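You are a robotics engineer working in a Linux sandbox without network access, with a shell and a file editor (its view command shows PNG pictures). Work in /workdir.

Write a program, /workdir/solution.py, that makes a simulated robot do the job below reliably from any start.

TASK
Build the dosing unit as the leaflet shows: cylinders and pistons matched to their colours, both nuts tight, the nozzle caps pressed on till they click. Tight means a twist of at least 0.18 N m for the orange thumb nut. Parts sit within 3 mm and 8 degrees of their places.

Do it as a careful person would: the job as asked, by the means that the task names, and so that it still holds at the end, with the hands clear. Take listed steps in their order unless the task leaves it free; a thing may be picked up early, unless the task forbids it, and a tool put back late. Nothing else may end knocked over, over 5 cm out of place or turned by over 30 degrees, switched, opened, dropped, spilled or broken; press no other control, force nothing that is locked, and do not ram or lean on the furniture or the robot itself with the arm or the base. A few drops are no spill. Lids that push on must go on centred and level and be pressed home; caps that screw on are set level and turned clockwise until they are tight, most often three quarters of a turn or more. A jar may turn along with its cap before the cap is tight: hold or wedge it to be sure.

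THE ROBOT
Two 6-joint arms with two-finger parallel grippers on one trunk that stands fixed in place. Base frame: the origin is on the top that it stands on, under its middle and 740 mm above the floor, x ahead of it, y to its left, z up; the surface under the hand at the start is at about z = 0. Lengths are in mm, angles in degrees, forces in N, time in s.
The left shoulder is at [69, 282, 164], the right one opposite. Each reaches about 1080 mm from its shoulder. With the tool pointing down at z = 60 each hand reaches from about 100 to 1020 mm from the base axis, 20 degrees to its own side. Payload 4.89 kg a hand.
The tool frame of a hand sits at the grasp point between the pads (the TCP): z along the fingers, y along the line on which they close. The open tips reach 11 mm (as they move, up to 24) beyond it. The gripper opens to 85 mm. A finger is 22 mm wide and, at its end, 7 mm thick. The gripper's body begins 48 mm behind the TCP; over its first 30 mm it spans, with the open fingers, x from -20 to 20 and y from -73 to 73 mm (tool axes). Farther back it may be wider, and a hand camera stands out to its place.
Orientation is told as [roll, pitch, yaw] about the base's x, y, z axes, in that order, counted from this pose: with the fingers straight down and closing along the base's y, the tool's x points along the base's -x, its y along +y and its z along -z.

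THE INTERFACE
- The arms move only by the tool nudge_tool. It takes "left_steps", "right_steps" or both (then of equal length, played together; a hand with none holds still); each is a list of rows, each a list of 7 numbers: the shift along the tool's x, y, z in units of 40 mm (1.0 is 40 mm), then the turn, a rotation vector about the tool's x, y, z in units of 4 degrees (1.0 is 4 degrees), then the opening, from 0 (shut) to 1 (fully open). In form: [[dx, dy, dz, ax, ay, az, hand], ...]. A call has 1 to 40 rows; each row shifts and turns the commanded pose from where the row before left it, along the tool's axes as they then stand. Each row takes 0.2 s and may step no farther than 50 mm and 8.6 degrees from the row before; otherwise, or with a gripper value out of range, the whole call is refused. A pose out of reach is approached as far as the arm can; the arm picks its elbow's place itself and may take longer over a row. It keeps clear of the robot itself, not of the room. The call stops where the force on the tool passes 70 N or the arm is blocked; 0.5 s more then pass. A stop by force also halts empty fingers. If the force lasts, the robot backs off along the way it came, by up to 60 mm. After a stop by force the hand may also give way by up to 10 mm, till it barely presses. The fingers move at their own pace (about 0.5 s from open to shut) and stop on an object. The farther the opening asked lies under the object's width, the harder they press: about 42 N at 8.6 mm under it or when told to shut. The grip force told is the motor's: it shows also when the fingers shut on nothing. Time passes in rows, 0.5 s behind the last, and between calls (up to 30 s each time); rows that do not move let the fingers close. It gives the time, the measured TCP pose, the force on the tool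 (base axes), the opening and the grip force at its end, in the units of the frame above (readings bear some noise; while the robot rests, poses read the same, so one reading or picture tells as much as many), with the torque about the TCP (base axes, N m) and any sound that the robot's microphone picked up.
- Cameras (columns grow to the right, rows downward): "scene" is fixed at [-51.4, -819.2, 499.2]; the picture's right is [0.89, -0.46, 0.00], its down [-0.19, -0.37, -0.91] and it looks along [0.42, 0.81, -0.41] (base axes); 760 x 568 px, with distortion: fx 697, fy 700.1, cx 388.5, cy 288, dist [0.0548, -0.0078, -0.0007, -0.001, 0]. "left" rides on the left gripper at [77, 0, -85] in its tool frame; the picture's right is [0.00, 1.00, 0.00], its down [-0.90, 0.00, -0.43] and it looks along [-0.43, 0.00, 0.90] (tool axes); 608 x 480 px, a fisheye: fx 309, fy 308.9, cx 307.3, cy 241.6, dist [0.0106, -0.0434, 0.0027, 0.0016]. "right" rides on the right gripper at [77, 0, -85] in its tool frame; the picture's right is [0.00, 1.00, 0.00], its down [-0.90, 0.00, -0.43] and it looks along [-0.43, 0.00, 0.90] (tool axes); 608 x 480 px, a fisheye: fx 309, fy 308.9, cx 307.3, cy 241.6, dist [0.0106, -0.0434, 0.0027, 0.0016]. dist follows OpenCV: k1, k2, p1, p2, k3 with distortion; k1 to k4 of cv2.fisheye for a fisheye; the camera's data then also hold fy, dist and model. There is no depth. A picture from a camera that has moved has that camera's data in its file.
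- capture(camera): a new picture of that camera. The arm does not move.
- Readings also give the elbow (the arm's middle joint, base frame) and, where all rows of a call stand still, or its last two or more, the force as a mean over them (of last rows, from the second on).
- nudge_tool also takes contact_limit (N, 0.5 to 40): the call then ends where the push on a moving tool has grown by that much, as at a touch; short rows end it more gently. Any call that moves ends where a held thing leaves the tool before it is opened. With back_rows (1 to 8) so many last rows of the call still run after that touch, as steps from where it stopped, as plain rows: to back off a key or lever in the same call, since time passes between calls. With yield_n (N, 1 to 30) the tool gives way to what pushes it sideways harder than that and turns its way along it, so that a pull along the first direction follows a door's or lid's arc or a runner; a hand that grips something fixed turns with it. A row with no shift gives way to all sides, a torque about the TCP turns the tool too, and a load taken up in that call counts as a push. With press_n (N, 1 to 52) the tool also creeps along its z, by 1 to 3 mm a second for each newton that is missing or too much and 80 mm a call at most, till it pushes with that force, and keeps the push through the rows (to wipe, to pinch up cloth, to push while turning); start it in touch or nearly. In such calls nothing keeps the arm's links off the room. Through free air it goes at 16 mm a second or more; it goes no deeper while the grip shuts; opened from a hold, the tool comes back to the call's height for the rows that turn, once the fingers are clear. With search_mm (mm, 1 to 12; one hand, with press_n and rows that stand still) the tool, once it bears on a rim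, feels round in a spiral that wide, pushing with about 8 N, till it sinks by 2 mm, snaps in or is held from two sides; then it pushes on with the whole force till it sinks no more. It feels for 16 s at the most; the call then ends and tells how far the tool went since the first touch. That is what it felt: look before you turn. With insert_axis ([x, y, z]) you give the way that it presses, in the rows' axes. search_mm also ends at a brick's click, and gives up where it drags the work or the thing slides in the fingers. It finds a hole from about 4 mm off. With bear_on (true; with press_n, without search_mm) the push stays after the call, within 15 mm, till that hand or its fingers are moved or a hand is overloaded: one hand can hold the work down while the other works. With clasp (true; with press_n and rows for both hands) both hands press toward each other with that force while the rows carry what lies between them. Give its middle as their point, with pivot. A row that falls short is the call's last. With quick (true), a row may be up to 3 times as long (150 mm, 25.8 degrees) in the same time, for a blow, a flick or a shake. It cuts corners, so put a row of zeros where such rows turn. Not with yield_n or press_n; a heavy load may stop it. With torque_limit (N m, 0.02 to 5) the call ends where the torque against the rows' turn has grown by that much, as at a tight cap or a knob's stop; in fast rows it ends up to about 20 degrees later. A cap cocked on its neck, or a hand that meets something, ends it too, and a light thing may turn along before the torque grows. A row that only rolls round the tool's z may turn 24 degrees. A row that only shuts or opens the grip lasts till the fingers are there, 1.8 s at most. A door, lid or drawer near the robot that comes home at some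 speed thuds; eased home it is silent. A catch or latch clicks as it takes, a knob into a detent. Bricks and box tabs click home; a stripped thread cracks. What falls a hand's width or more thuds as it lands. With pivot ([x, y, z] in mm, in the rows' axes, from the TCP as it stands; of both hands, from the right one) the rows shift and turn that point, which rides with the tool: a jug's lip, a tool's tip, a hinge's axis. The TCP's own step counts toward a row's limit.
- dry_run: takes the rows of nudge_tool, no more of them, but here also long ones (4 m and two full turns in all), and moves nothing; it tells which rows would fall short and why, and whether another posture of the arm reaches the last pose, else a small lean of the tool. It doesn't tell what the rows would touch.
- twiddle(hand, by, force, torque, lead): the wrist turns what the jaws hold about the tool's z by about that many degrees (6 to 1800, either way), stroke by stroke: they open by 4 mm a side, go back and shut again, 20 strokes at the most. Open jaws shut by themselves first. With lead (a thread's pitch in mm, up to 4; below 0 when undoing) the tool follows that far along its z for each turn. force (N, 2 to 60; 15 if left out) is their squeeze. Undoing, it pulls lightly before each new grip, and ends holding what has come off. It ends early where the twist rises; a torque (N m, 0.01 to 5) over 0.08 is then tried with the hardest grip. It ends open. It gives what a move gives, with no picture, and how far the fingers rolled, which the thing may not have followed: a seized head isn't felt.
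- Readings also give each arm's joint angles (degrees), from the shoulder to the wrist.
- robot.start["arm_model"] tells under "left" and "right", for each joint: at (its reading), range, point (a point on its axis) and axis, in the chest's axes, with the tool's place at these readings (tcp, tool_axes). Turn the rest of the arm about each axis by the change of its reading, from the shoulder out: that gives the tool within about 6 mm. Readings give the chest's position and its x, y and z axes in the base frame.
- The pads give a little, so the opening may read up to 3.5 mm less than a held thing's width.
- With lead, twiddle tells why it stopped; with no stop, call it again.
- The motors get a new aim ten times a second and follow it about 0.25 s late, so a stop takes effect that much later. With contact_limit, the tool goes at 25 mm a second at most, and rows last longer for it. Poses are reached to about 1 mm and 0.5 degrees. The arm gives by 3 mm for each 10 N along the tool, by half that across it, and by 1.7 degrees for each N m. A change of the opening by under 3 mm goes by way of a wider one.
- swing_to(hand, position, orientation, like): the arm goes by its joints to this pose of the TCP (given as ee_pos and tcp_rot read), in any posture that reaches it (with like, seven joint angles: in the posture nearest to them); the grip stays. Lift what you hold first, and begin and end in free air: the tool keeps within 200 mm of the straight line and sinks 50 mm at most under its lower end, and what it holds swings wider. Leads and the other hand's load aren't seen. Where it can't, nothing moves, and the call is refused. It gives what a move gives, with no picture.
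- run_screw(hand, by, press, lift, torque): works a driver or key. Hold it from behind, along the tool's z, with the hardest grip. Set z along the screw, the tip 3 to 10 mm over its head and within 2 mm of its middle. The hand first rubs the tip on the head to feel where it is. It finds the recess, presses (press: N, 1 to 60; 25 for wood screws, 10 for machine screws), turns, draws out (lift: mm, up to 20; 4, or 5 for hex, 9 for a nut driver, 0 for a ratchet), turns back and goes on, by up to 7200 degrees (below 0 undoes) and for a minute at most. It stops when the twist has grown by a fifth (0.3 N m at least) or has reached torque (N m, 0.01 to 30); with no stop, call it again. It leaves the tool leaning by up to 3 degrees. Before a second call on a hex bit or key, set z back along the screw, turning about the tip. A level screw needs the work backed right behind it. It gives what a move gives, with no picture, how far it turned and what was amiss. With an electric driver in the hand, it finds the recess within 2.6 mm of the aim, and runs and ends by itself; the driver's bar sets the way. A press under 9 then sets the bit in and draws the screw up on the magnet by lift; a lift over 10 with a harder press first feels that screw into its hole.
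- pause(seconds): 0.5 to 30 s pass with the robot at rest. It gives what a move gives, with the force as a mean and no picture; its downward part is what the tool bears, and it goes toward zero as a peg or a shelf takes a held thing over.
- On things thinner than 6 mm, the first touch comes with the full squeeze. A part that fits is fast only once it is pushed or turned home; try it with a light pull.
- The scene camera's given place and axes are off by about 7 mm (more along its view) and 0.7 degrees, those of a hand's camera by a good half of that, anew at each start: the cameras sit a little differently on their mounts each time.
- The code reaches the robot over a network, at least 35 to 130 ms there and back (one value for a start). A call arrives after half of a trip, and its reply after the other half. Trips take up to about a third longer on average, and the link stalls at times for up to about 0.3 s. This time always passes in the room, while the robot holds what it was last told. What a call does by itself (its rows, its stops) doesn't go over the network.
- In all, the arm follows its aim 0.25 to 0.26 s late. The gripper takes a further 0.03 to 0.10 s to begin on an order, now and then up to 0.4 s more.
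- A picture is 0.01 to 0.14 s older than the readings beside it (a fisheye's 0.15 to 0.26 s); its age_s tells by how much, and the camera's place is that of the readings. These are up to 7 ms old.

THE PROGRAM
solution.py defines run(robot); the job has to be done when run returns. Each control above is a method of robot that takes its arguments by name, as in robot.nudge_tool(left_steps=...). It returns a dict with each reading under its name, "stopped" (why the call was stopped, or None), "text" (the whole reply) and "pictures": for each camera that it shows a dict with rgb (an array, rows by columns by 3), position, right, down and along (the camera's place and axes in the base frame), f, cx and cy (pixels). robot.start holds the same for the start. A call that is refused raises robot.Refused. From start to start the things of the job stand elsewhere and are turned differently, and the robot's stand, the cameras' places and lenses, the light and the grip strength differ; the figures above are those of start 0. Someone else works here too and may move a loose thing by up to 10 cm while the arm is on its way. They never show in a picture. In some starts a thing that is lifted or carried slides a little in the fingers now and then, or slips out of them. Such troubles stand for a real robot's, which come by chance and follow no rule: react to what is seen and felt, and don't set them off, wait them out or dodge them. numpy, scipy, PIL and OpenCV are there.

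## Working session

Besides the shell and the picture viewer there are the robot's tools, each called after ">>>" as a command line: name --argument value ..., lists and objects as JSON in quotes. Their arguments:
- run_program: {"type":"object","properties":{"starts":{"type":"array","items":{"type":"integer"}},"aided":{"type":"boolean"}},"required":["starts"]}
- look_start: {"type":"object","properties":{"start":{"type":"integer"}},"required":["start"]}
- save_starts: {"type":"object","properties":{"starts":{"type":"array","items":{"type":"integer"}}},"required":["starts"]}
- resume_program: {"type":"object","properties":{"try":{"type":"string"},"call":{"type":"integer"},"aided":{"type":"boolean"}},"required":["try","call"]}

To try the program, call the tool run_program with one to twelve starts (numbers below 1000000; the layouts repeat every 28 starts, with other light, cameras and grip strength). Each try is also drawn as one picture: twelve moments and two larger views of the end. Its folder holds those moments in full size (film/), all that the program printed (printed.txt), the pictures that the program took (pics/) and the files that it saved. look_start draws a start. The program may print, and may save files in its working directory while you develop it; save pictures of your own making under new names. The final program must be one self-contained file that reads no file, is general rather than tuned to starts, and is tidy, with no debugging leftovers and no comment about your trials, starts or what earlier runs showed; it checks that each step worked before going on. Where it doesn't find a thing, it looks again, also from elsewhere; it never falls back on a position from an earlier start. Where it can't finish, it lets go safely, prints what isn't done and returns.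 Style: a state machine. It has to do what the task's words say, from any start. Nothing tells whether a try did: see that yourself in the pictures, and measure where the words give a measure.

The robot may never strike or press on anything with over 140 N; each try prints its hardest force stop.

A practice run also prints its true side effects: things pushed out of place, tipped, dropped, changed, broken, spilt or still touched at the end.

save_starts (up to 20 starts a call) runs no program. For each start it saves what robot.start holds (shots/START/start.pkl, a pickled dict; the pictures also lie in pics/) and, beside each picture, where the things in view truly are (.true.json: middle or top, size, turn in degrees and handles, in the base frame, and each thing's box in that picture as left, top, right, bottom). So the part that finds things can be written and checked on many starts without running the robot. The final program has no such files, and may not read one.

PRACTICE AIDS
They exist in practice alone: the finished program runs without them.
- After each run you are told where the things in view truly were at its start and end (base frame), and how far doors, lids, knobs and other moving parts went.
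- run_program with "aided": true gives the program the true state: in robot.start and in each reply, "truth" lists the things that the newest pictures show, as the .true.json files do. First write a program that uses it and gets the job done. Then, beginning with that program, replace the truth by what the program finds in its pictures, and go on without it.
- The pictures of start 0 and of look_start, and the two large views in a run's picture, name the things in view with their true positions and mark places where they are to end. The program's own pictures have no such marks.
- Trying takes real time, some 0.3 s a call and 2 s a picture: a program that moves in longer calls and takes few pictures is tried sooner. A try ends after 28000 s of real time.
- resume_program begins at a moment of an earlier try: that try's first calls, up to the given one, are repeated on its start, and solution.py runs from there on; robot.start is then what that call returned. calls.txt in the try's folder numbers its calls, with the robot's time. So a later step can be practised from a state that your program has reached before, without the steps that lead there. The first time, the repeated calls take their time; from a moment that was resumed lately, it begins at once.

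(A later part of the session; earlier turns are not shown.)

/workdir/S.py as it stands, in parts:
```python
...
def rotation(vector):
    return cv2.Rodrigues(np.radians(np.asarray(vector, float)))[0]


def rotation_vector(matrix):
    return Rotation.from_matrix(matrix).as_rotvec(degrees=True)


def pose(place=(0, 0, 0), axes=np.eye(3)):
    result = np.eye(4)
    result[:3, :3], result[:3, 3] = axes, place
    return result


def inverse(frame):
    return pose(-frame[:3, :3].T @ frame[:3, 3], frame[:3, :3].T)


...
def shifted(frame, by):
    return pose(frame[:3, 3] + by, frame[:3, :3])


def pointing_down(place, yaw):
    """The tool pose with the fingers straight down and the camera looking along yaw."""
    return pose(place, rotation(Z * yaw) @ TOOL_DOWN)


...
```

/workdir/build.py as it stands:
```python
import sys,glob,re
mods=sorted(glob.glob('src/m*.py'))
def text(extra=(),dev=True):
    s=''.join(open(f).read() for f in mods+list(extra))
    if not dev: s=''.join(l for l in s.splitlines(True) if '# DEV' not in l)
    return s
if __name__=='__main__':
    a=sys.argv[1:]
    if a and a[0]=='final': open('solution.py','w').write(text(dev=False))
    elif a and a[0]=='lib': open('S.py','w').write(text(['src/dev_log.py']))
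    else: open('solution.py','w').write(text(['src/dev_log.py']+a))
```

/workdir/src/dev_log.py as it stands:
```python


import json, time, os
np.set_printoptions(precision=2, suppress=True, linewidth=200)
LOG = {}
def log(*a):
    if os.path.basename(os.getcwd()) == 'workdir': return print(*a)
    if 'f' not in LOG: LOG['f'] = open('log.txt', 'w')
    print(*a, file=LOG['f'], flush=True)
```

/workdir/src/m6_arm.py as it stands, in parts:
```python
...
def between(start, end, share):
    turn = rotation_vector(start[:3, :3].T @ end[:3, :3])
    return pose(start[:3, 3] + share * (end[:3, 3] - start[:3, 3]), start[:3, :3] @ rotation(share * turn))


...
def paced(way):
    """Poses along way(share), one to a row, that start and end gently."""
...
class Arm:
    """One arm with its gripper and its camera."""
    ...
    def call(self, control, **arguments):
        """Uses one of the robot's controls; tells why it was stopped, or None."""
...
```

```bash
cd /workdir && cat runs/013_start2800/log.txt | cut -c1-170
```

```text
10 [   2.06    3.74    7.01   -0.34   -0.25    0.09  425.09 -110.05   -0.12    0.07] 0.17306429999452366
11 [   0.95    1.88    6.69    0.28   -0.22   -0.29  424.91 -109.92    0.02   -0.03] 0.1667111221505579
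   (survey took 20s cpu)
base [ 424.91 -109.92    0.  ] 0.02236033709579478 wall 744.0 strangers 15
   yellow cylinder (array([360.76, 113.08,  39.15]), array([ 0., -0.,  1.]))
   green cylinder (array([452.23, 235.59,  39.15]), array([ 0., -0.,  1.]))
   red cylinder (array([412.93, 142.96,  39.15]), array([0., 0., 1.]))
   yellow piston (array([319.03, -95.81,  55.6 ]), array([ 0., -0.,  1.]))
   green piston (array([ 459.66, -321.91,   55.6 ]), array([ 0., -0.,  1.]))
   red piston (array([ 464.11, -207.84,   55.6 ]), array([0., 0., 1.]))
   drive bar (array([260.57, -53.35,  15.69]), array([0., 0., 1.]))
   nut (array([270.41, 162.44,  11.7 ]), array([0., 0., 1.]))
   nut (array([338.67, 226.71,  11.7 ]), array([ 0., -0.,  1.]))
   nozzle (array([ 502.64, -210.49,    7.9 ]), array([-0.43,  0.9 ,  0.  ]))
   nozzle (array([463.14,  56.93,   7.9 ]), array([-0.52, -0.86,  0.  ]))
   nozzle (array([530.87, -24.32,   7.9 ]), array([ 0.21, -0.98,  0.  ]))
   cap (array([ 259.23, -194.15,    7.8 ]), array([ 0., -0.,  1.]))
   cap (array([ 211.85, -336.25,    7.8 ]), array([ 0., -0.,  1.]))
   cap (array([ 513.88, -381.23,    7.8 ]), array([ 0., -0.,  1.]))
== t92 call 50 yellow cylinder [360.76 113.08  39.15] left c2 slant 0 g14/8 lift 0.0 to [ 424.93 -163.92   12.  ]
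recheck yellow cylinder 1.0 0.88 [360.73 113.08  39.15] [ 0. -0.  1.]
insert yellow cylinder nudge [0. 0. 0.] height 0.0 lift 0.0 
== t151 call 82 green cylinder [452.23 235.59  39.15] left c2 slant 0 g14/8 lift 0.0 to [ 424.91 -109.92   12.  ]
recheck green cylinder 0.91 0.81 [452.04 235.94  39.15] [ 0. -0.  1.]
insert green cylinder nudge [0. 0. 0.] height 0.2 lift 0.0 
== t189 call 111 red cylinder [412.93 142.96  39.15] left c2 slant 0 g14/8 lift 0.0 to [424.89 -55.92  12.  ]
recheck red cylinder 0.91 0.84 [412.8  142.68  39.15] [0. 0. 1.]
insert red cylinder nudge [0. 0. 0.] height 0.0 lift 0.0 
== t223 call 135 yellow piston [319.03 -95.81  55.6 ] right c4 slant 0 g14/8 lift 3.0 to [ 424.93 -163.92   22.  ]
recheck yellow piston 0.84 0.84 [318.87 -95.93  55.6 ] [ 0. -0.  1.]
insert yellow piston nudge [0. 0. 0.] height 2.6 lift 3.0 
== t263 call 162 green piston [ 459.66 -321.91   55.6 ] right c4 slant 0 g14/8 lift 3.0 to [ 424.91 -109.92   22.  ]
recheck green piston 0.91 0.83 [ 460.05 -322.7    55.6 ] [ 0. -0.  1.]
insert green piston nudge [0. 0. 0.] height 3.5 lift 3.0 
== t304 call 193 red piston [ 464.11 -207.84   55.6 ] right c4 slant 0 g14/8 lift 3.0 to [424.89 -55.92  22.  ]
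recheck red piston 0.87 0.85 [ 464.13 -207.72   55.6 ] [0. 0. 1.]
insert red piston nudge [0. 0. 0.] height 2.6 lift 3.0 
== t338 call 219 drive bar [260.57 -53.35  15.69] right c4 slant 0 g14/8 lift 0.0 to [ 424.91 -109.92   87.  ]
insert drive bar nudge [0. 0. 0.] height 6.4 lift 0.0 
insert drive bar nudge [1. 0. 0.] height -0.0 lift 0.0 
== t384 call 257 nut [270.41 162.44  11.7 ] left c3 slant 0 g14/8 lift 0.0 to [424.87 -11.92  95.  ]
recheck nut 0.97 0.81 [270.83 162.33  11.7 ] [0. 0. 1.]
insert nut nudge [0. 0. 0.] height 3.6 lift 0.0 
    twiddle None [425.0, -12.2, 123.1] 41.6 
    twiddle None [424.1, -11.8, 120.7] 41.6 
    twiddle the twist at the wrist rose to the torque asked for [424.7, -11.1, 119.6] 41.0 
== t575 call 292 nut [338.67 226.71  11.7 ] left c3 slant 0 g14/8 lift 0.0 to [ 424.95 -207.92   95.  ]
recheck nut 0.98 0.85 [338.75 226.88  11.7 ] [ 0. -0.  1.]
insert nut nudge [0. 0. 0.] height 5.6 lift 0.0 
    twiddle None [424.8, -208.1, 127.4] 41.3 
    twiddle None [425.0, -207.9, 125.4] 41.3 
    twiddle the twist at the wrist rose to the torque asked for [425.2, -208.1, 125.4] 41.3 
   (choose took 11s cpu)
== t756 call 321 nozzle [ 502.64 -210.49    7.9 ] right c6 slant 105 g14/8 lift 0.0 to [345.  182.    7.9]
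recheck nozzle 0.93 0.85 [ 502.56 -210.83    7.9 ] [-0.42  0.91  0.  ]
insert nozzle nudge [0. 0. 0.] height 0.3 lift 0.0 
== t806 call 347 nozzle [345.  140.    7.9] left c17 slant -45 g14/8 lift 15.0 to [ 356.91 -109.95   32.  ]
recheck nozzle 0.95 0.66 [345.36 141.39   7.9 ] [-0.01 -1.    0.  ]
== t817 call 350 nozzle [345.36 141.39   7.9 ] left c17 slant -45 g14/8 lift 15.0 to [ 356.91 -109.95   32.  ]
recheck nozzle 1.0 0.66 [345.59 141.5    7.9 ] [-0.01 -1.    0.  ]
insert nozzle nudge [0. 0. 0.] height 14.7 lift 15.0 
   (choose took 14s cpu)
== t854 call 378 nozzle [463.14  56.93   7.9 ] left c4 slant 105 g14/8 lift 0.0 to [522.  215.    7.9]
recheck nozzle 1.0 0.79 [462.87  57.08   7.9 ] [-0.54 -0.84  0.  ]
insert nozzle nudge [0. 0. 0.] height -0.5 lift 0.0 
== t907 call 410 nozzle [480.  215.    7.9] left c19 slant 55 g14/8 lift 15.0 to [356.89 -55.95  32.  ]
recheck nozzle -0.02 0.49 [479.84 214.92   7.9 ] [-1.    0.01  0.  ]
PRINT the nozzle is not where it was seen
** find done t923 call 418
== t923 call 418 nozzle [480.44 210.78   7.9 ] left c19 slant 55 g14/8 lift 15.0 to [356.89 -55.95  32.  ]
recheck nozzle 0.71 0.88 [479.94 211.13   7.9 ] [-1.    0.01  0.  ]
   other 0.89 0.86 [479.93 211.12   7.9 ] [-1.    0.01  0.  ]
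insert nozzle nudge [0. 0. 0.] height 32.4 lift 15.0 
insert nozzle nudge [1. 0. 0.] height 15.3 lift 15.0 
   (choose took 13s cpu)
== t970 call 451 nozzle [530.87 -24.32   7.9 ] left c23 slant F g14/8 lift 0.0 to [480.  173.    7.9]
recheck nozzle 0.8 0.59 [531.43 -24.78   7.9 ] [ 0.28 -0.96  0.  ]
   other 0.98 0.74 [529.51 -24.92   7.9 ] [ 0.17 -0.98  0.  ]
insert nozzle nudge [0. 0. 0.] height -0.1 lift 0.0 
== t1022 call 480 nozzle [480.  215.    7.9] right c21 slant -55 g14/8 lift 15.0 to [ 356.93 -163.95   32.  ]
recheck nozzle 1.0 0.61 [478.55 214.95   7.9 ] [-0.04  1.    0.  ]
== t1037 call 484 nozzle [478.55 214.95   7.9 ] right c21 slant -55 g14/8 lift 15.0 to [ 356.93 -163.95   32.  ]
recheck nozzle 1.0 0.69 [478.53 215.38   7.9 ] [-0.02  1.    0.  ]
insert nozzle nudge [0. 0. 0.] height 15.4 lift 15.0 
== t1079 call 514 cap [ 259.23 -194.15    7.8 ] right c4 slant 0 g14/8 lift 0.0 to [ 356.91 -109.95   82.3 ]
recheck cap 1.0 0.71 [ 259.13 -194.14    7.8 ] [ 0. -0.  1.]
insert cap nudge [0. 0. 0.] height 6.8 lift 0.0 
insert cap nudge [1. 0. 0.] height 7.2 lift 0.0 
insert cap nudge [0. 1. 0.] height 7.5 lift 0.0 
insert cap nudge [-1.  0.  0.] height -0.3 lift 0.0 snap
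== t1142 call 565 cap [ 211.85 -336.25    7.8 ] right c7 slant 25 g14/8 lift 0.0 to [356.89 -55.95  82.3 ]
recheck cap 0.96 0.69 [ 211.49 -336.65    7.8 ] [ 0. -0.  1.]
insert cap nudge [0. 0. 0.] height -0.5 lift 0.0 snap
== t1174 call 592 cap [ 513.88 -381.23    7.8 ] right c3 slant 0 g14/8 lift 0.0 to [ 356.93 -163.95   82.3 ]
recheck cap 1.0 0.69 [ 514.42 -381.82    7.8 ] [ 0. -0.  1.]
insert cap nudge [0. 0. 0.] height 7.0 lift 0.0 
insert cap nudge [1. 0. 0.] height -0.4 lift 0.0 snap
PRINT The dosing unit is built.
** finish done t1224 call 628
```

View /workdir/runs/013_start2800/film.png

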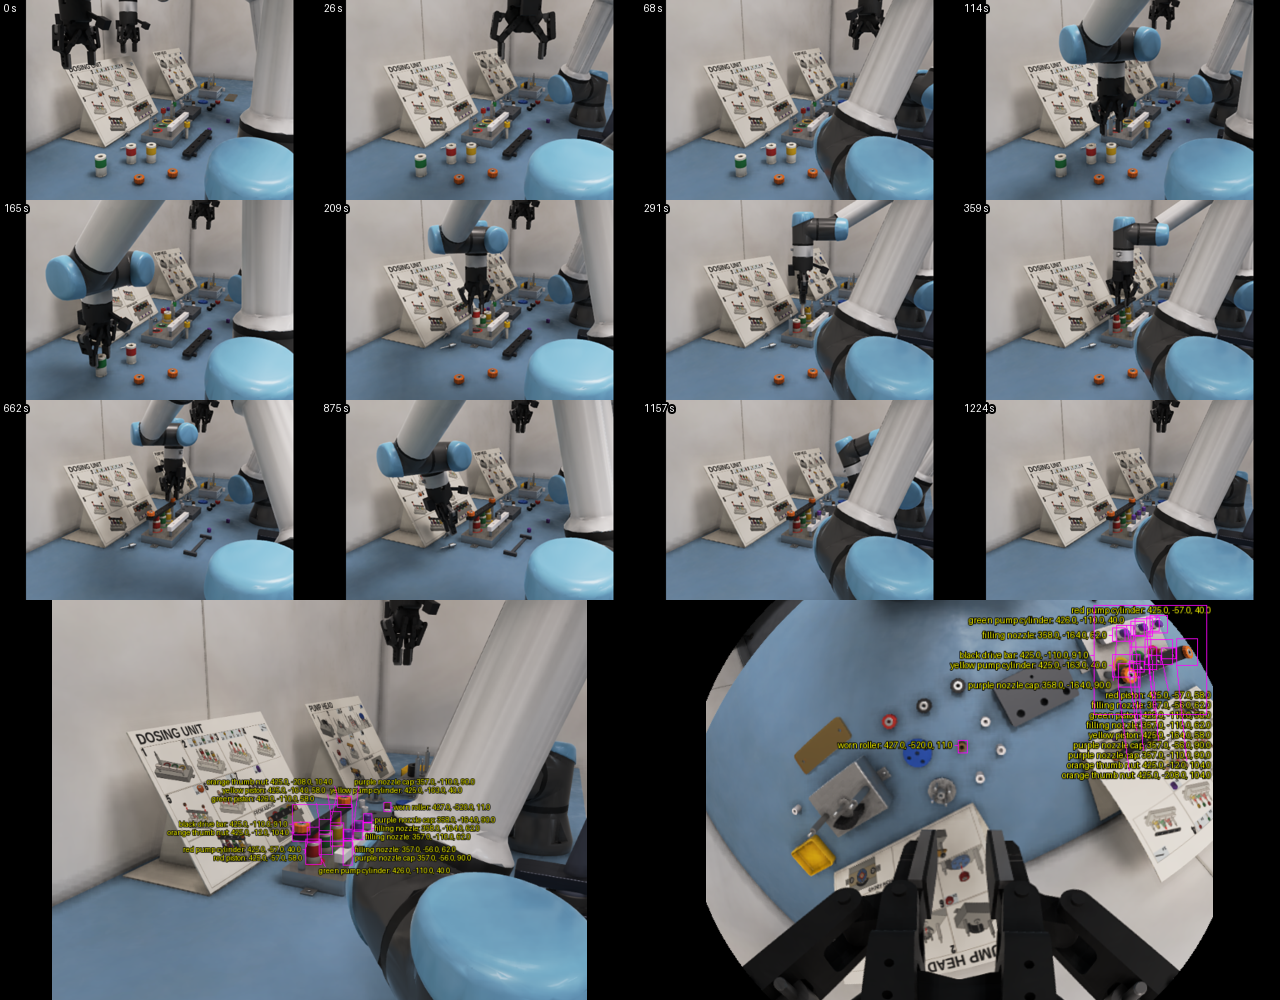

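```bash
cd /workdir && grep -n -A14 "drive bar \[" runs/013_start2801/log.txt | cut -c1-170 | head -30; grep " grasp " runs/013_start2801/moves.txt | tail -7 | cut -c1-260; echo; sed -n '/== t.*nut/,$p' runs/013_start2803/log.txt | cut -c1-150
```

```text
38:== t292 call 190 drive bar [274.75 -13.36  15.55] right c4 slant 0 g14/8 lift 0.0 to [424.99 -60.1   87.  ]
39-    nudge_tool stopped in row 9 (right hand): the force on the tool changed by as much as was asked; the commanded pose now lies on the row's line, as far along as the
40-!! SETBACK in grasp: the fingers met something on their way down to the drive bar
41-PRINT grasp: the fingers met something on their way down to the drive bar
42-** recover done t303 call 197
43-** find done t312 call 203
44:== t312 call 203 drive bar [275.01 -13.13  15.68] right c4 slant 0 g14/8 lift 0.0 to [424.99 -60.1   87.  ]
45-    nudge_tool stopped in row 9 (right hand): the force on the tool changed by as much as was asked; the commanded pose now lies on the row's line, as far along as the
46-!! SETBACK in grasp: the fingers met something on their way down to the drive bar
47-PRINT grasp: the fingers met something on their way down to the drive bar
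48-** recover done t324 call 210
49-** find done t334 call 216
50:== t334 call 216 drive bar [274.97 -13.05  15.8 ] right c4 slant 0 g14/8 lift 0.0 to [424.99 -60.1   87.  ]
51-    nudge_tool stopped in row 9 (right hand): the force on the tool changed by as much as was asked; the commanded pose now lies on the row's line, as far along as the
52-!! SETBACK in grasp: the fingers met something on their way down to the drive bar
53-PRINT grasp: the fingers met something on their way down to the drive bar
54-** recover done t346 call 223
55-** find done t355 call 229
56:== t355 call 229 drive bar [274.89 -13.07  15.77] right c4 slant 0 g14/8 lift 0.0 to [424.99 -60.1   87.  ]
57-    nudge_tool stopped in row 8 (right hand): the force on the tool changed by as much as was asked; the commanded pose now lies on the row's line, as far along as the
58-!! SETBACK in grasp: the fingers met something on their way down to the drive bar
59-PRINT grasp: the fingers met something on their way down to the drive bar
60-** recover done t368 call 237
61-PRINT Not done: drive bar, nut, nut, nozzle, nozzle, nozzle, cap, cap, cap
62-** finish done t373 call 238
206 grasp nudge_tool right 6 t 319.1 [274.8, -13.0, 68.3] [-0.2, -0.2, 94.4] F [-0.5, -0.9, 1.1] M [-0.01, -0.06, 0.02] gap 40.3 0.1  
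207 grasp nudge_tool right 9 t 321.4 [275.4, -12.3, 38.0] [-0.2, -0.2, 94.4] F [0.1, 0.2, 0.3] M [0.0, -0.03, 0.01] gap 40.3 0.3  stopped in row 9 (right hand): the force on the tool changed by as much as was asked; the commanded pose now lies on the row's lin
219 grasp nudge_tool right 6 t 340.5 [274.8, -13.1, 68.0] [-0.1, 0.1, 94.4] F [-0.2, 0.1, 0.8] M [0.0, -0.01, 0.03] gap 40.3 0.0  
220 grasp nudge_tool right 9 t 342.8 [275.0, -12.4, 37.9] [-0.1, 0.1, 94.4] F [-0.4, 0.8, 0.5] M [0.05, 0.01, -0.01] gap 40.3 0.0  stopped in row 9 (right hand): the force on the tool changed by as much as was asked; the commanded pose now lies on the row's li
232 grasp nudge_tool right 6 t 361.8 [275.2, -13.4, 68.3] [0.0, 0.1, 94.6] F [0.4, -0.5, 0.4] M [-0.01, -0.01, 0.01] gap 40.3 0.0  
233 grasp nudge_tool right 2 t 362.8 [274.5, -14.5, 67.4] [0.0, 0.1, 94.6] F [0.0, -0.3, 1.1] M [0.0, 0.01, -0.04] gap 40.3 0.1  
234 grasp nudge_tool right 9 t 365.1 [275.5, -13.7, 38.0] [0.0, 0.1, 94.6] F [-0.2, -0.9, 1.2] M [0.01, -0.04, 0.02] gap 40.3 0.2  stopped in row 8 (right hand): the force on the tool changed by as much as was asked; the commanded pose now lies on the row's li

== t379 call 258 nut [432.95  44.22  11.7 ] left c3 slant 0 g14/8 lift 0.0 to [424.84 -61.77  95.  ]
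recheck nut 0.97 0.84 [433.34  44.18  11.7 ] [ 0. -0.  1.]
insert nut nudge [0. 0. 0.] height 4.9 lift 0.0 
    twiddle None [424.6, -61.8, 125.4] 41.3 
    twiddle None [424.8, -61.7, 121.8] 41.3 
    twiddle the twist at the wrist rose to the torque asked for [425.2, -62.6, 122.3] 41.9 
== t572 call 292 nut [429.71 112.37  11.7 ] left c3 slant 0 g14/8 lift 0.0 to [ 425.16 -257.77   95.  ]
recheck nut 0.95 0.89 [429.9  112.46  11.7 ] [ 0. -0.  1.]
insert nut nudge [0. 0. 0.] height 5.8 lift 0.0 
    twiddle None [425.5, -258.3, 125.0] 41.3 
    twiddle the twist at the wrist rose to the torque asked for [425.3, -258.0, 122.9] 41.3 
== t748 call 322 nozzle [ 492.78 -323.89    7.9 ] right c20 slant -55 g14/8 lift 15.0 to [ 357.   -159.88   32.  ]
recheck nozzle 0.99 0.7 [ 493.27 -324.49    7.9 ] [-0.73 -0.68  0.  ]
insert nozzle nudge [0. 0. 0.] height 32.4 lift 15.0 
insert nozzle nudge [1. 0. 0.] height 32.2 lift 15.0 
insert nozzle nudge [0. 1. 0.] height 15.5 lift 15.0 
== t808 call 362 nozzle [ 513.56 -448.94    7.9 ] right c20 slant -65 g14/8 lift 12.0 to [ 356.91 -105.88   32.  ]
recheck nozzle 0.97 0.75 [ 513.6  -448.81    7.9 ] [0.99 0.15 0.  ]
insert nozzle nudge [0. 0. 0.] height 13.3 lift 12.0 
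   (choose took 10s cpu)
== t846 call 387 nozzle [ 170.55 -298.56    7.9 ] right c6 slant 115 g14/8 lift 0.0 to [360.  137.    7.9]
recheck nozzle 0.88 0.84 [ 170.42 -298.85    7.9 ] [-0.68 -0.73  0.  ]
insert nozzle nudge [0. 0. 0.] height 0.0 lift 0.0 
== t892 call 415 nozzle [360.   95.    7.9] left c18 slant -45 g14/8 lift 15.0 to [ 357.08 -213.88   32.  ]
recheck nozzle -0.16 0.42 [360.94  95.53   7.9 ] [ 0.04 -1.    0.  ]
PRINT the nozzle is not where it was seen
** find done t914 call 424
== t914 call 424 nozzle [368.2   94.64   7.9 ] left c18 slant -45 g14/8 lift 15.0 to [ 357.08 -213.88   32.  ]
recheck nozzle 1.0 0.64 [368.2   95.26   7.9 ] [-0.01 -1.    0.  ]
insert nozzle nudge [0. 0. 0.] height 16.7 lift 15.0 
== t950 call 449 cap [ 489.13 -403.94    7.8 ] right c3 slant 0 g14/8 lift 0.0 to [ 357.   -159.88   82.3 ]
recheck cap 1.0 0.6 [ 489.25 -404.33    7.8 ] [0. 0. 1.]
insert cap nudge [0. 0. 0.] height 6.8 lift 0.0 
insert cap nudge [1. 0. 0.] height 7.2 lift 0.0 
insert cap nudge [0. 1. 0.] height 6.9 lift 0.0 
insert cap nudge [-1.  0.  0.] height 6.6 lift 0.0 
insert cap nudge [-0. -1.  0.] height 7.5 lift 0.0 
insert cap nudge [2. 0. 0.] height 7.8 lift 0.0 
insert cap nudge [1.   1.73 0.  ] height 7.6 lift 0.0 
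insert cap nudge [-1.    1.73  0.  ] height 6.9 lift 0.0 
insert cap nudge [-2.  0.  0.] height 7.1 lift 0.0 
insert cap nudge [-1.   -1.73  0.  ] height 7.5 lift 0.0 
insert cap nudge [ 1.   -1.73  0.  ] height 8.3 lift 0.0 
!! SETBACK in insert: the cap does not go into its place
PRINT insert: the cap does not go into its place
** recover done t1090 call 563
PRINT the cap was not found
** find done t1215 call 635
PRINT Not done: cap, cap, cap
** finish done t1219 call 636
```

```bash
cd /workdir && sed -n '/^258 /,/^322 /p' runs/013_start2800/moves.txt | awk '{$3=""; print}' | cut -c1-200; ls -la --time-style=full-iso runs/013_start2800/ runs/013_start2801/ | grep -E "solution|film.png"
```

```text
258 approach  right 21 t 388.9 [402.0, -500.3, 397.7] [0.1, 0.0, -29.8] F [-0.1, 0.7, 0.2] M [0.02, -0.01, 0.0] gap 34.3 0.1
259 approach  left 18 t 393.1 [270.4, 163.4, 77.8] [0.3, 0.1, -30.1] F [0.2, 0.8, -1.0] M [-0.01, -0.01, -0.02] gap 42.5 0.1
261 grasp  left 6 t 395.0 [270.1, 160.6, 62.2] [-0.4, 0.0, -30.1] F [0.6, 1.2, 0.7] M [0.0, -0.03, -0.01] gap 41.9 0.0
262 grasp  left 2 t 396.0 [271.6, 162.1, 63.1] [0.0, -0.3, -29.6] F [-0.9, -0.2, 0.7] M [0.0, 0.01, 0.01] gap 42.5 0.0
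263 grasp  left 2 t 397.0 [270.8, 162.5, 62.4] [0.3, 0.1, -30.1] F [0.4, 0.2, -0.6] M [0.02, 0.0, 0.03] gap 42.5 0.0
264 grasp  left 9 t 399.4 [271.3, 164.0, 26.3] [0.3, 0.1, -30.1] F [0.2, -0.1, 0.0] M [-0.02, -0.02, 0.02] gap 42.5 0.2
265 grasp  left 2 t 400.4 [270.5, 161.5, 27.2] [-0.2, 0.4, -30.1] F [0.4, -0.3, -0.8] M [-0.03, 0.0, 0.0] gap 42.5 0.2
266 grasp  left 2 t 401.4 [271.3, 162.1, 28.4] [0.0, -0.4, -30.1] F [-0.9, 0.1, 0.7] M [0.0, -0.04, -0.02] gap 42.5 0.0
267 grasp  left 2 t 402.4 [270.3, 161.6, 27.0] [0.3, 0.1, -30.1] F [0.5, 0.4, -0.2] M [0.0, 0.02, -0.01] gap 42.5 0.0
268 grasp  left 2 t 403.4 [271.2, 163.2, 27.4] [-0.3, 0.0, -29.7] F [-0.1, 0.0, -0.2] M [-0.03, -0.04, 0.01] gap 42.5 0.1
269 grasp  left 2 t 404.4 [271.2, 163.1, 27.3] [-0.3, 0.0, -30.2] F [0.6, 0.0, 0.1] M [-0.03, 0.0, 0.02] gap 42.5 0.1
271 grasp  left 1 t 405.4 [271.1, 163.1, 27.2] [-0.3, 0.0, -30.2] F [-1.1, -0.1, -0.2] M [-0.01, 0.02, -0.01] gap 27.9 35.2
273 transfer  left 7 t 407.5 [270.2, 163.4, 78.0] [-0.3, 0.1, -30.2] F [-0.1, 0.3, 0.5] M [0.02, 0.01, -0.01] gap 27.9 34.9
275 transfer  left 13 t 410.9 [425.1, -10.8, 154.1] [0.0, 0.0, -89.8] F [-0.5, -0.3, 0.9] M [0.0, -0.01, -0.03] gap 27.9 34.4
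277 insert  left 6 t 412.8 [424.0, -12.7, 135.7] [0.1, 0.0, -89.7] F [-0.5, -0.1, -0.2] M [-0.02, 0.02, 0.02] gap 27.9 34.6
278 insert  left 2 t 413.8 [425.3, -11.3, 133.7] [0.1, 0.0, -90.3] F [0.6, 0.1, 0.6] M [0.01, 0.01, 0.0] gap 27.9 34.9
279 insert  left 2 t 414.7 [424.3, -12.0, 134.8] [0.1, 0.0, -90.3] F [-0.3, -1.1, -0.1] M [0.02, 0.02, 0.0] gap 27.9 34.3
280 insert  left 2 t 415.7 [425.7, -12.3, 133.8] [0.1, 0.0, -89.7] F [0.3, -0.5, 0.6] M [0.0, 0.04, 0.01] gap 27.9 34.7
281 insert  left 2 t 416.7 [424.2, -11.9, 134.6] [0.0, 0.0, -89.7] F [-0.8, -0.6, 0.0] M [0.03, 0.02, 0.02] gap 27.9 34.6
282 insert  left 2 t 417.7 [425.5, -11.6, 134.7] [-0.1, 0.5, -90.3] F [-0.2, 0.1, 0.1] M [-0.04, 0.01, -0.03] gap 27.9 34.2
284 insert  left 16 t 420.5 [425.1, -12.2, 125.8] [-0.1, 0.4, -90.3] F [-2.0, -1.2, -0.9] M [-0.03, -0.04, -0.03] gap 27.9 35.2 stopped in row 10 (left hand): the force on the tool changed by as much 
286 tighten  left 0 t 480.3 [425.0, -12.2, 123.1] [-0.2, 0.7, 169.1] F [-0.6, 0.2, -0.5] M [0.02, 0.01, 0.01] gap 41.6 0.1
287 tighten  left 0 t 549.3 [424.1, -11.8, 120.7] [0.7, 0.4, 169.4] F [0.2, 0.1, -0.6] M [-0.02, 0.01, 0.01] gap 41.6 0.0
288 tighten  left 0 t 572.0 [424.7, -11.1, 119.6] [-0.1, -0.8, -60.1] F [-0.7, 0.7, 0.5] M [0.01, 0.04, 0.0] gap 41.0 0.2 the twist at the wrist rose to the torque asked for
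290 release  left 1 t 573.1 [424.7, -11.1, 119.6] [-0.1, -0.8, -60.1] F [-0.1, 0.5, 1.0] M [0.01, 0.04, 0.0] gap 36.0 0.1
291 release  left 7 t 575.1 [424.5, -12.1, 170.2] [-0.1, -0.8, -60.1] F [-0.1, 0.1, 0.1] M [0.01, -0.02, 0.04] gap 36.0 0.1
293 approach  left 12 t 578.2 [337.8, 227.5, 76.3] [-0.3, 0.1, -14.9] F [0.8, -0.1, -0.3] M [0.01, 0.02, -0.04] gap 42.1 0.1
295 grasp  left 6 t 580.1 [339.1, 227.2, 63.3] [0.5, 0.1, -14.9] F [0.0, 0.7, 0.1] M [-0.02, 0.0, -0.04] gap 42.1 0.1
296 grasp  left 2 t 581.1 [338.8, 226.7, 62.9] [0.1, -0.2, -15.0] F [0.3, -0.7, -0.6] M [0.02, -0.01, -0.04] gap 42.1 0.1
297 grasp  left 9 t 583.5 [339.4, 225.8, 26.4] [0.1, -0.2, -15.0] F [-0.1, 0.1, -0.1] M [-0.04, 0.02, 0.01] gap 42.1 0.1
298 grasp  left 2 t 584.5 [339.0, 227.1, 28.0] [-0.3, 0.2, -15.0] F [-0.7, -0.2, -0.1] M [-0.02, 0.02, 0.01] gap 42.1 0.0
300 grasp  left 1 t 585.6 [339.0, 227.1, 27.9] [-0.3, 0.2, -15.0] F [-0.9, -0.1, -0.5] M [-0.03, 0.0, -0.01] gap 27.0 35.0
302 transfer  left 7 t 587.9 [338.4, 227.2, 79.1] [-0.3, 0.2, -15.0] F [0.4, -0.4, -0.6] M [0.0, -0.02, 0.06] gap 27.0 35.2
304 transfer  left 21 t 592.9 [424.4, -207.2, 156.0] [0.1, 0.3, -90.1] F [0.9, -1.0, -1.2] M [0.0, -0.04, 0.01] gap 27.0 34.7
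306 insert  left 6 t 594.8 [425.7, -208.2, 135.4] [0.1, 0.3, -90.1] F [0.4, -0.5, -0.2] M [0.07, 0.0, -0.03] gap 27.0 35.8
307 insert  left 2 t 595.8 [424.2, -208.9, 135.5] [0.1, 0.3, -90.1] F [-0.1, -0.3, -0.2] M [0.01, -0.03, -0.01] gap 27.0 35.2
308 insert  left 2 t 596.8 [424.9, -207.6, 134.4] [-0.3, 0.1, -89.6] F [0.2, -0.2, 0.3] M [0.0, 0.0, 0.04] gap 27.0 34.4
309 insert  left 2 t 597.8 [424.7, -207.6, 135.3] [0.1, 0.3, -90.1] F [-0.3, 0.0, 0.3] M [-0.02, -0.02, 0.01] gap 27.0 34.3
310 insert  left 2 t 598.8 [425.2, -208.6, 135.3] [0.1, 0.3, -90.1] F [0.1, 0.7, 0.4] M [0.0, 0.0, 0.0] gap 27.0 34.9
311 insert  left 2 t 599.8 [425.3, -208.2, 133.8] [-0.1, -0.4, -90.1] F [0.2, 0.9, 0.1] M [-0.02, 0.01, 0.01] gap 27.0 34.8
313 insert  left 14 t 602.3 [425.0, -208.2, 128.5] [-0.1, -0.4, -90.1] F [2.6, 1.0, 0.5] M [0.03, 0.0, -0.04] gap 27.0 34.6 stopped in row 9 (left hand): the force on the tool changed by as much as wa
315 tighten  left 0 t 662.0 [424.8, -208.1, 127.4] [-0.6, 0.1, 159.6] F [1.2, 0.6, 0.2] M [0.02, 0.0, -0.02] gap 41.3 0.1
316 tighten  left 0 t 730.2 [425.0, -207.9, 125.4] [0.4, 0.2, 159.3] F [-0.1, 0.0, -0.9] M [0.0, -0.03, 0.02] gap 41.3 0.1
317 tighten  left 0 t 752.9 [425.2, -208.1, 125.4] [-0.1, -0.7, -59.2] F [-0.2, 0.9, 0.3] M [-0.01, 0.0, 0.02] gap 41.3 0.1 the twist at the wrist rose to the torque asked for
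319 release  left 1 t 753.8 [425.2, -208.1, 125.4] [-0.1, -0.6, -59.2] F [-0.4, 0.0, -0.5] M [0.04, -0.04, 0.02] gap 36.3 0.2
320 release  left 7 t 755.8 [426.7, -208.1, 174.7] [-0.1, -0.6, -59.2] F [0.5, -0.1, 0.2] M [0.0, 0.01, -0.03] gap 36.3 0.1
322 approach  left 25 t 772.1 [400.5, 504.0, 399.1] [0.0, 0.0, 30.0] F [-0.2, 0.3, 0.4] M [0.02, 0.0, -0.01] gap 36.3 0.0
-rw-r--r--  1 agent agent 1339492 1970-01-01 00:00:00.000000000 +0000 film.png
-rw-r--r--  1 agent agent   85352 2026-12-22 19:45:42.014449987 +0000 solution.py
-rw-r--r--  1 agent agent 1496143 1970-01-01 00:00:00.000000000 +0000 film.png
-rw-r--r--  1 agent agent   85352 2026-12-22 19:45:43.194351752 +0000 solution.py
```

```bash
cd /workdir && cat > src/dev_band.py <<'E'

def run(robot):
    import pickle
    R = dict(robot.start); a = Arm(robot, 'right', R); out = []
    st = dict(aim=a.tool)
    def go(poses, tag, **kw):
        steps = [inverse(b) @ c for b, c in zip([st['aim']] + poses, poses)]
        rows = [np.r_[s[:3, 3] / 40, rotation_vector(s[:3, :3]) / 4, 0.4].tolist() for s in steps]
        a.call('nudge_tool', right_steps=rows, **kw); st['aim'] = poses[-1]
        out.append((tag, st['aim'], a.tool, a.joints, R['t']))
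    def line(goal, tag):
        s = st['aim']; go(paced(lambda k: between(s, goal, k)), tag)
    out.append(('start', st['aim'], a.tool, a.joints, 0))
    G = pointing_down((357, -160, 250), 40)
    line(G, 'big')
    for k in range(2): go([G], 'still')
    for d, n in ((X, 'x'), (Y, 'y'), (Z, 'z')):
        for s in [1] * 10 + [-1] * 14 + [1] * 4: go([shifted(st['aim'], 0.25 * s * d)], n)
    for s in [1] * 10 + [-1] * 14 + [1] * 4: go([st['aim'] @ pose(axes=rotation(Z * 0.1 * s))], 'yaw')
    rnd = np.random.default_rng(0)
    for k in range(10):
        line(pose(G[:3, 3] + rnd.normal(0, 25, 3), rotation(rnd.normal(0, 4, 3)) @ G[:3, :3]), 'away'); line(G, 'gentle')
    for k in range(10):
        go([pose(G[:3, 3] + rnd.normal(0, 6, 3), rotation(rnd.normal(0, 1.5, 3)) @ G[:3, :3])], 'away'); go([G], 'abrupt')
    for k in range(8): go([shifted(st['aim'], -Z)] , 'down1', contact_limit=5)
    for k in range(3): go([shifted(st['aim'], -Z * j) for j in range(1, 11)], 'down10', contact_limit=5)
    pickle.dump(out, open('band.pkl', 'wb'))
E
python3 build.py src/dev_band.py
```

```text
(no output)
```

>>> run_program --starts '[2803]' --aided true

```text
start 2803: the program ran to its end; ended at 150 s after 166 calls; force stops 0; side effects: none; picture: runs/014_start2803/film.png
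truly, at the start (base frame, mm): red pump cylinder middle [339.0, 61.0, 28.0], turned 57.0 degrees; red piston middle [488.0, -173.0, 36.0], turned -32.0 degrees; filling nozzle middle [502.0, -315.0, 8.0], turned -46.0 degrees; green pump cylinder middle [208.0, -130.0, 28.0], turned 79.0 degrees; green piston middle [281.0, -269.0, 36.0], turned -86.0 degrees; filling nozzle middle [501.0, -451.0, 8.0], turned 98.0 degrees; yellow pump cylinder middle [313.0, 188.0, 28.0], turned 49.0 degrees; yellow piston middle [444.0, -283.0, 36.0], turned -48.0 degrees; filling nozzle middle [179.0, -290.0, 8.0], turned -43.0 degrees; black drive bar middle [271.0, -83.0, 16.0], turned -96.0 degrees; purple nozzle cap middle [250.0, -359.0, 8.0], turned 110.0 degrees; purple nozzle cap middle [490.0, -405.0, 8.0], turned -103.0 degrees; purple nozzle cap middle [291.0, -423.0, 8.0], turned 55.0 degrees; orange thumb nut middle [433.0, 44.0, 9.0], turned 179.0 degrees; orange thumb nut middle [430.0, 112.0, 9.0], turned 10.0 degrees; grey parts block middle [397.0, -400.0, 14.0], turned -90.0 degrees
truly, at the end (base frame, mm): red pump cylinder middle [339.0, 61.0, 28.0], turned 57.0 degrees; red piston middle [488.0, -173.0, 36.0], turned -32.0 degrees; filling nozzle middle [502.0, -315.0, 8.0], turned -46.0 degrees; green pump cylinder middle [208.0, -130.0, 28.0], turned 79.0 degrees; green piston middle [281.0, -269.0, 36.0], turned -86.0 degrees; filling nozzle middle [501.0, -451.0, 8.0], turned 98.0 degrees; yellow pump cylinder middle [313.0, 188.0, 28.0], turned 49.0 degrees; yellow piston middle [444.0, -283.0, 36.0], turned -48.0 degrees; filling nozzle middle [179.0, -290.0, 8.0], turned -43.0 degrees; black drive bar middle [271.0, -83.0, 16.0], turned -96.0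 degrees; purple nozzle cap middle [250.0, -359.0, 8.0], turned 110.0 degrees; purple nozzle cap middle [490.0, -405.0, 8.0], turned -103.0 degrees; purple nozzle cap middle [291.0, -423.0, 8.0], turned 55.0 degrees; orange thumb nut middle [433.0, 44.0, 9.0], turned 179.0 degrees; orange thumb nut middle [430.0, 112.0, 9.0], turned 10.0 degrees; grey bar rest middle [271.0, -83.0, 6.0], turned -96.0 degrees
```

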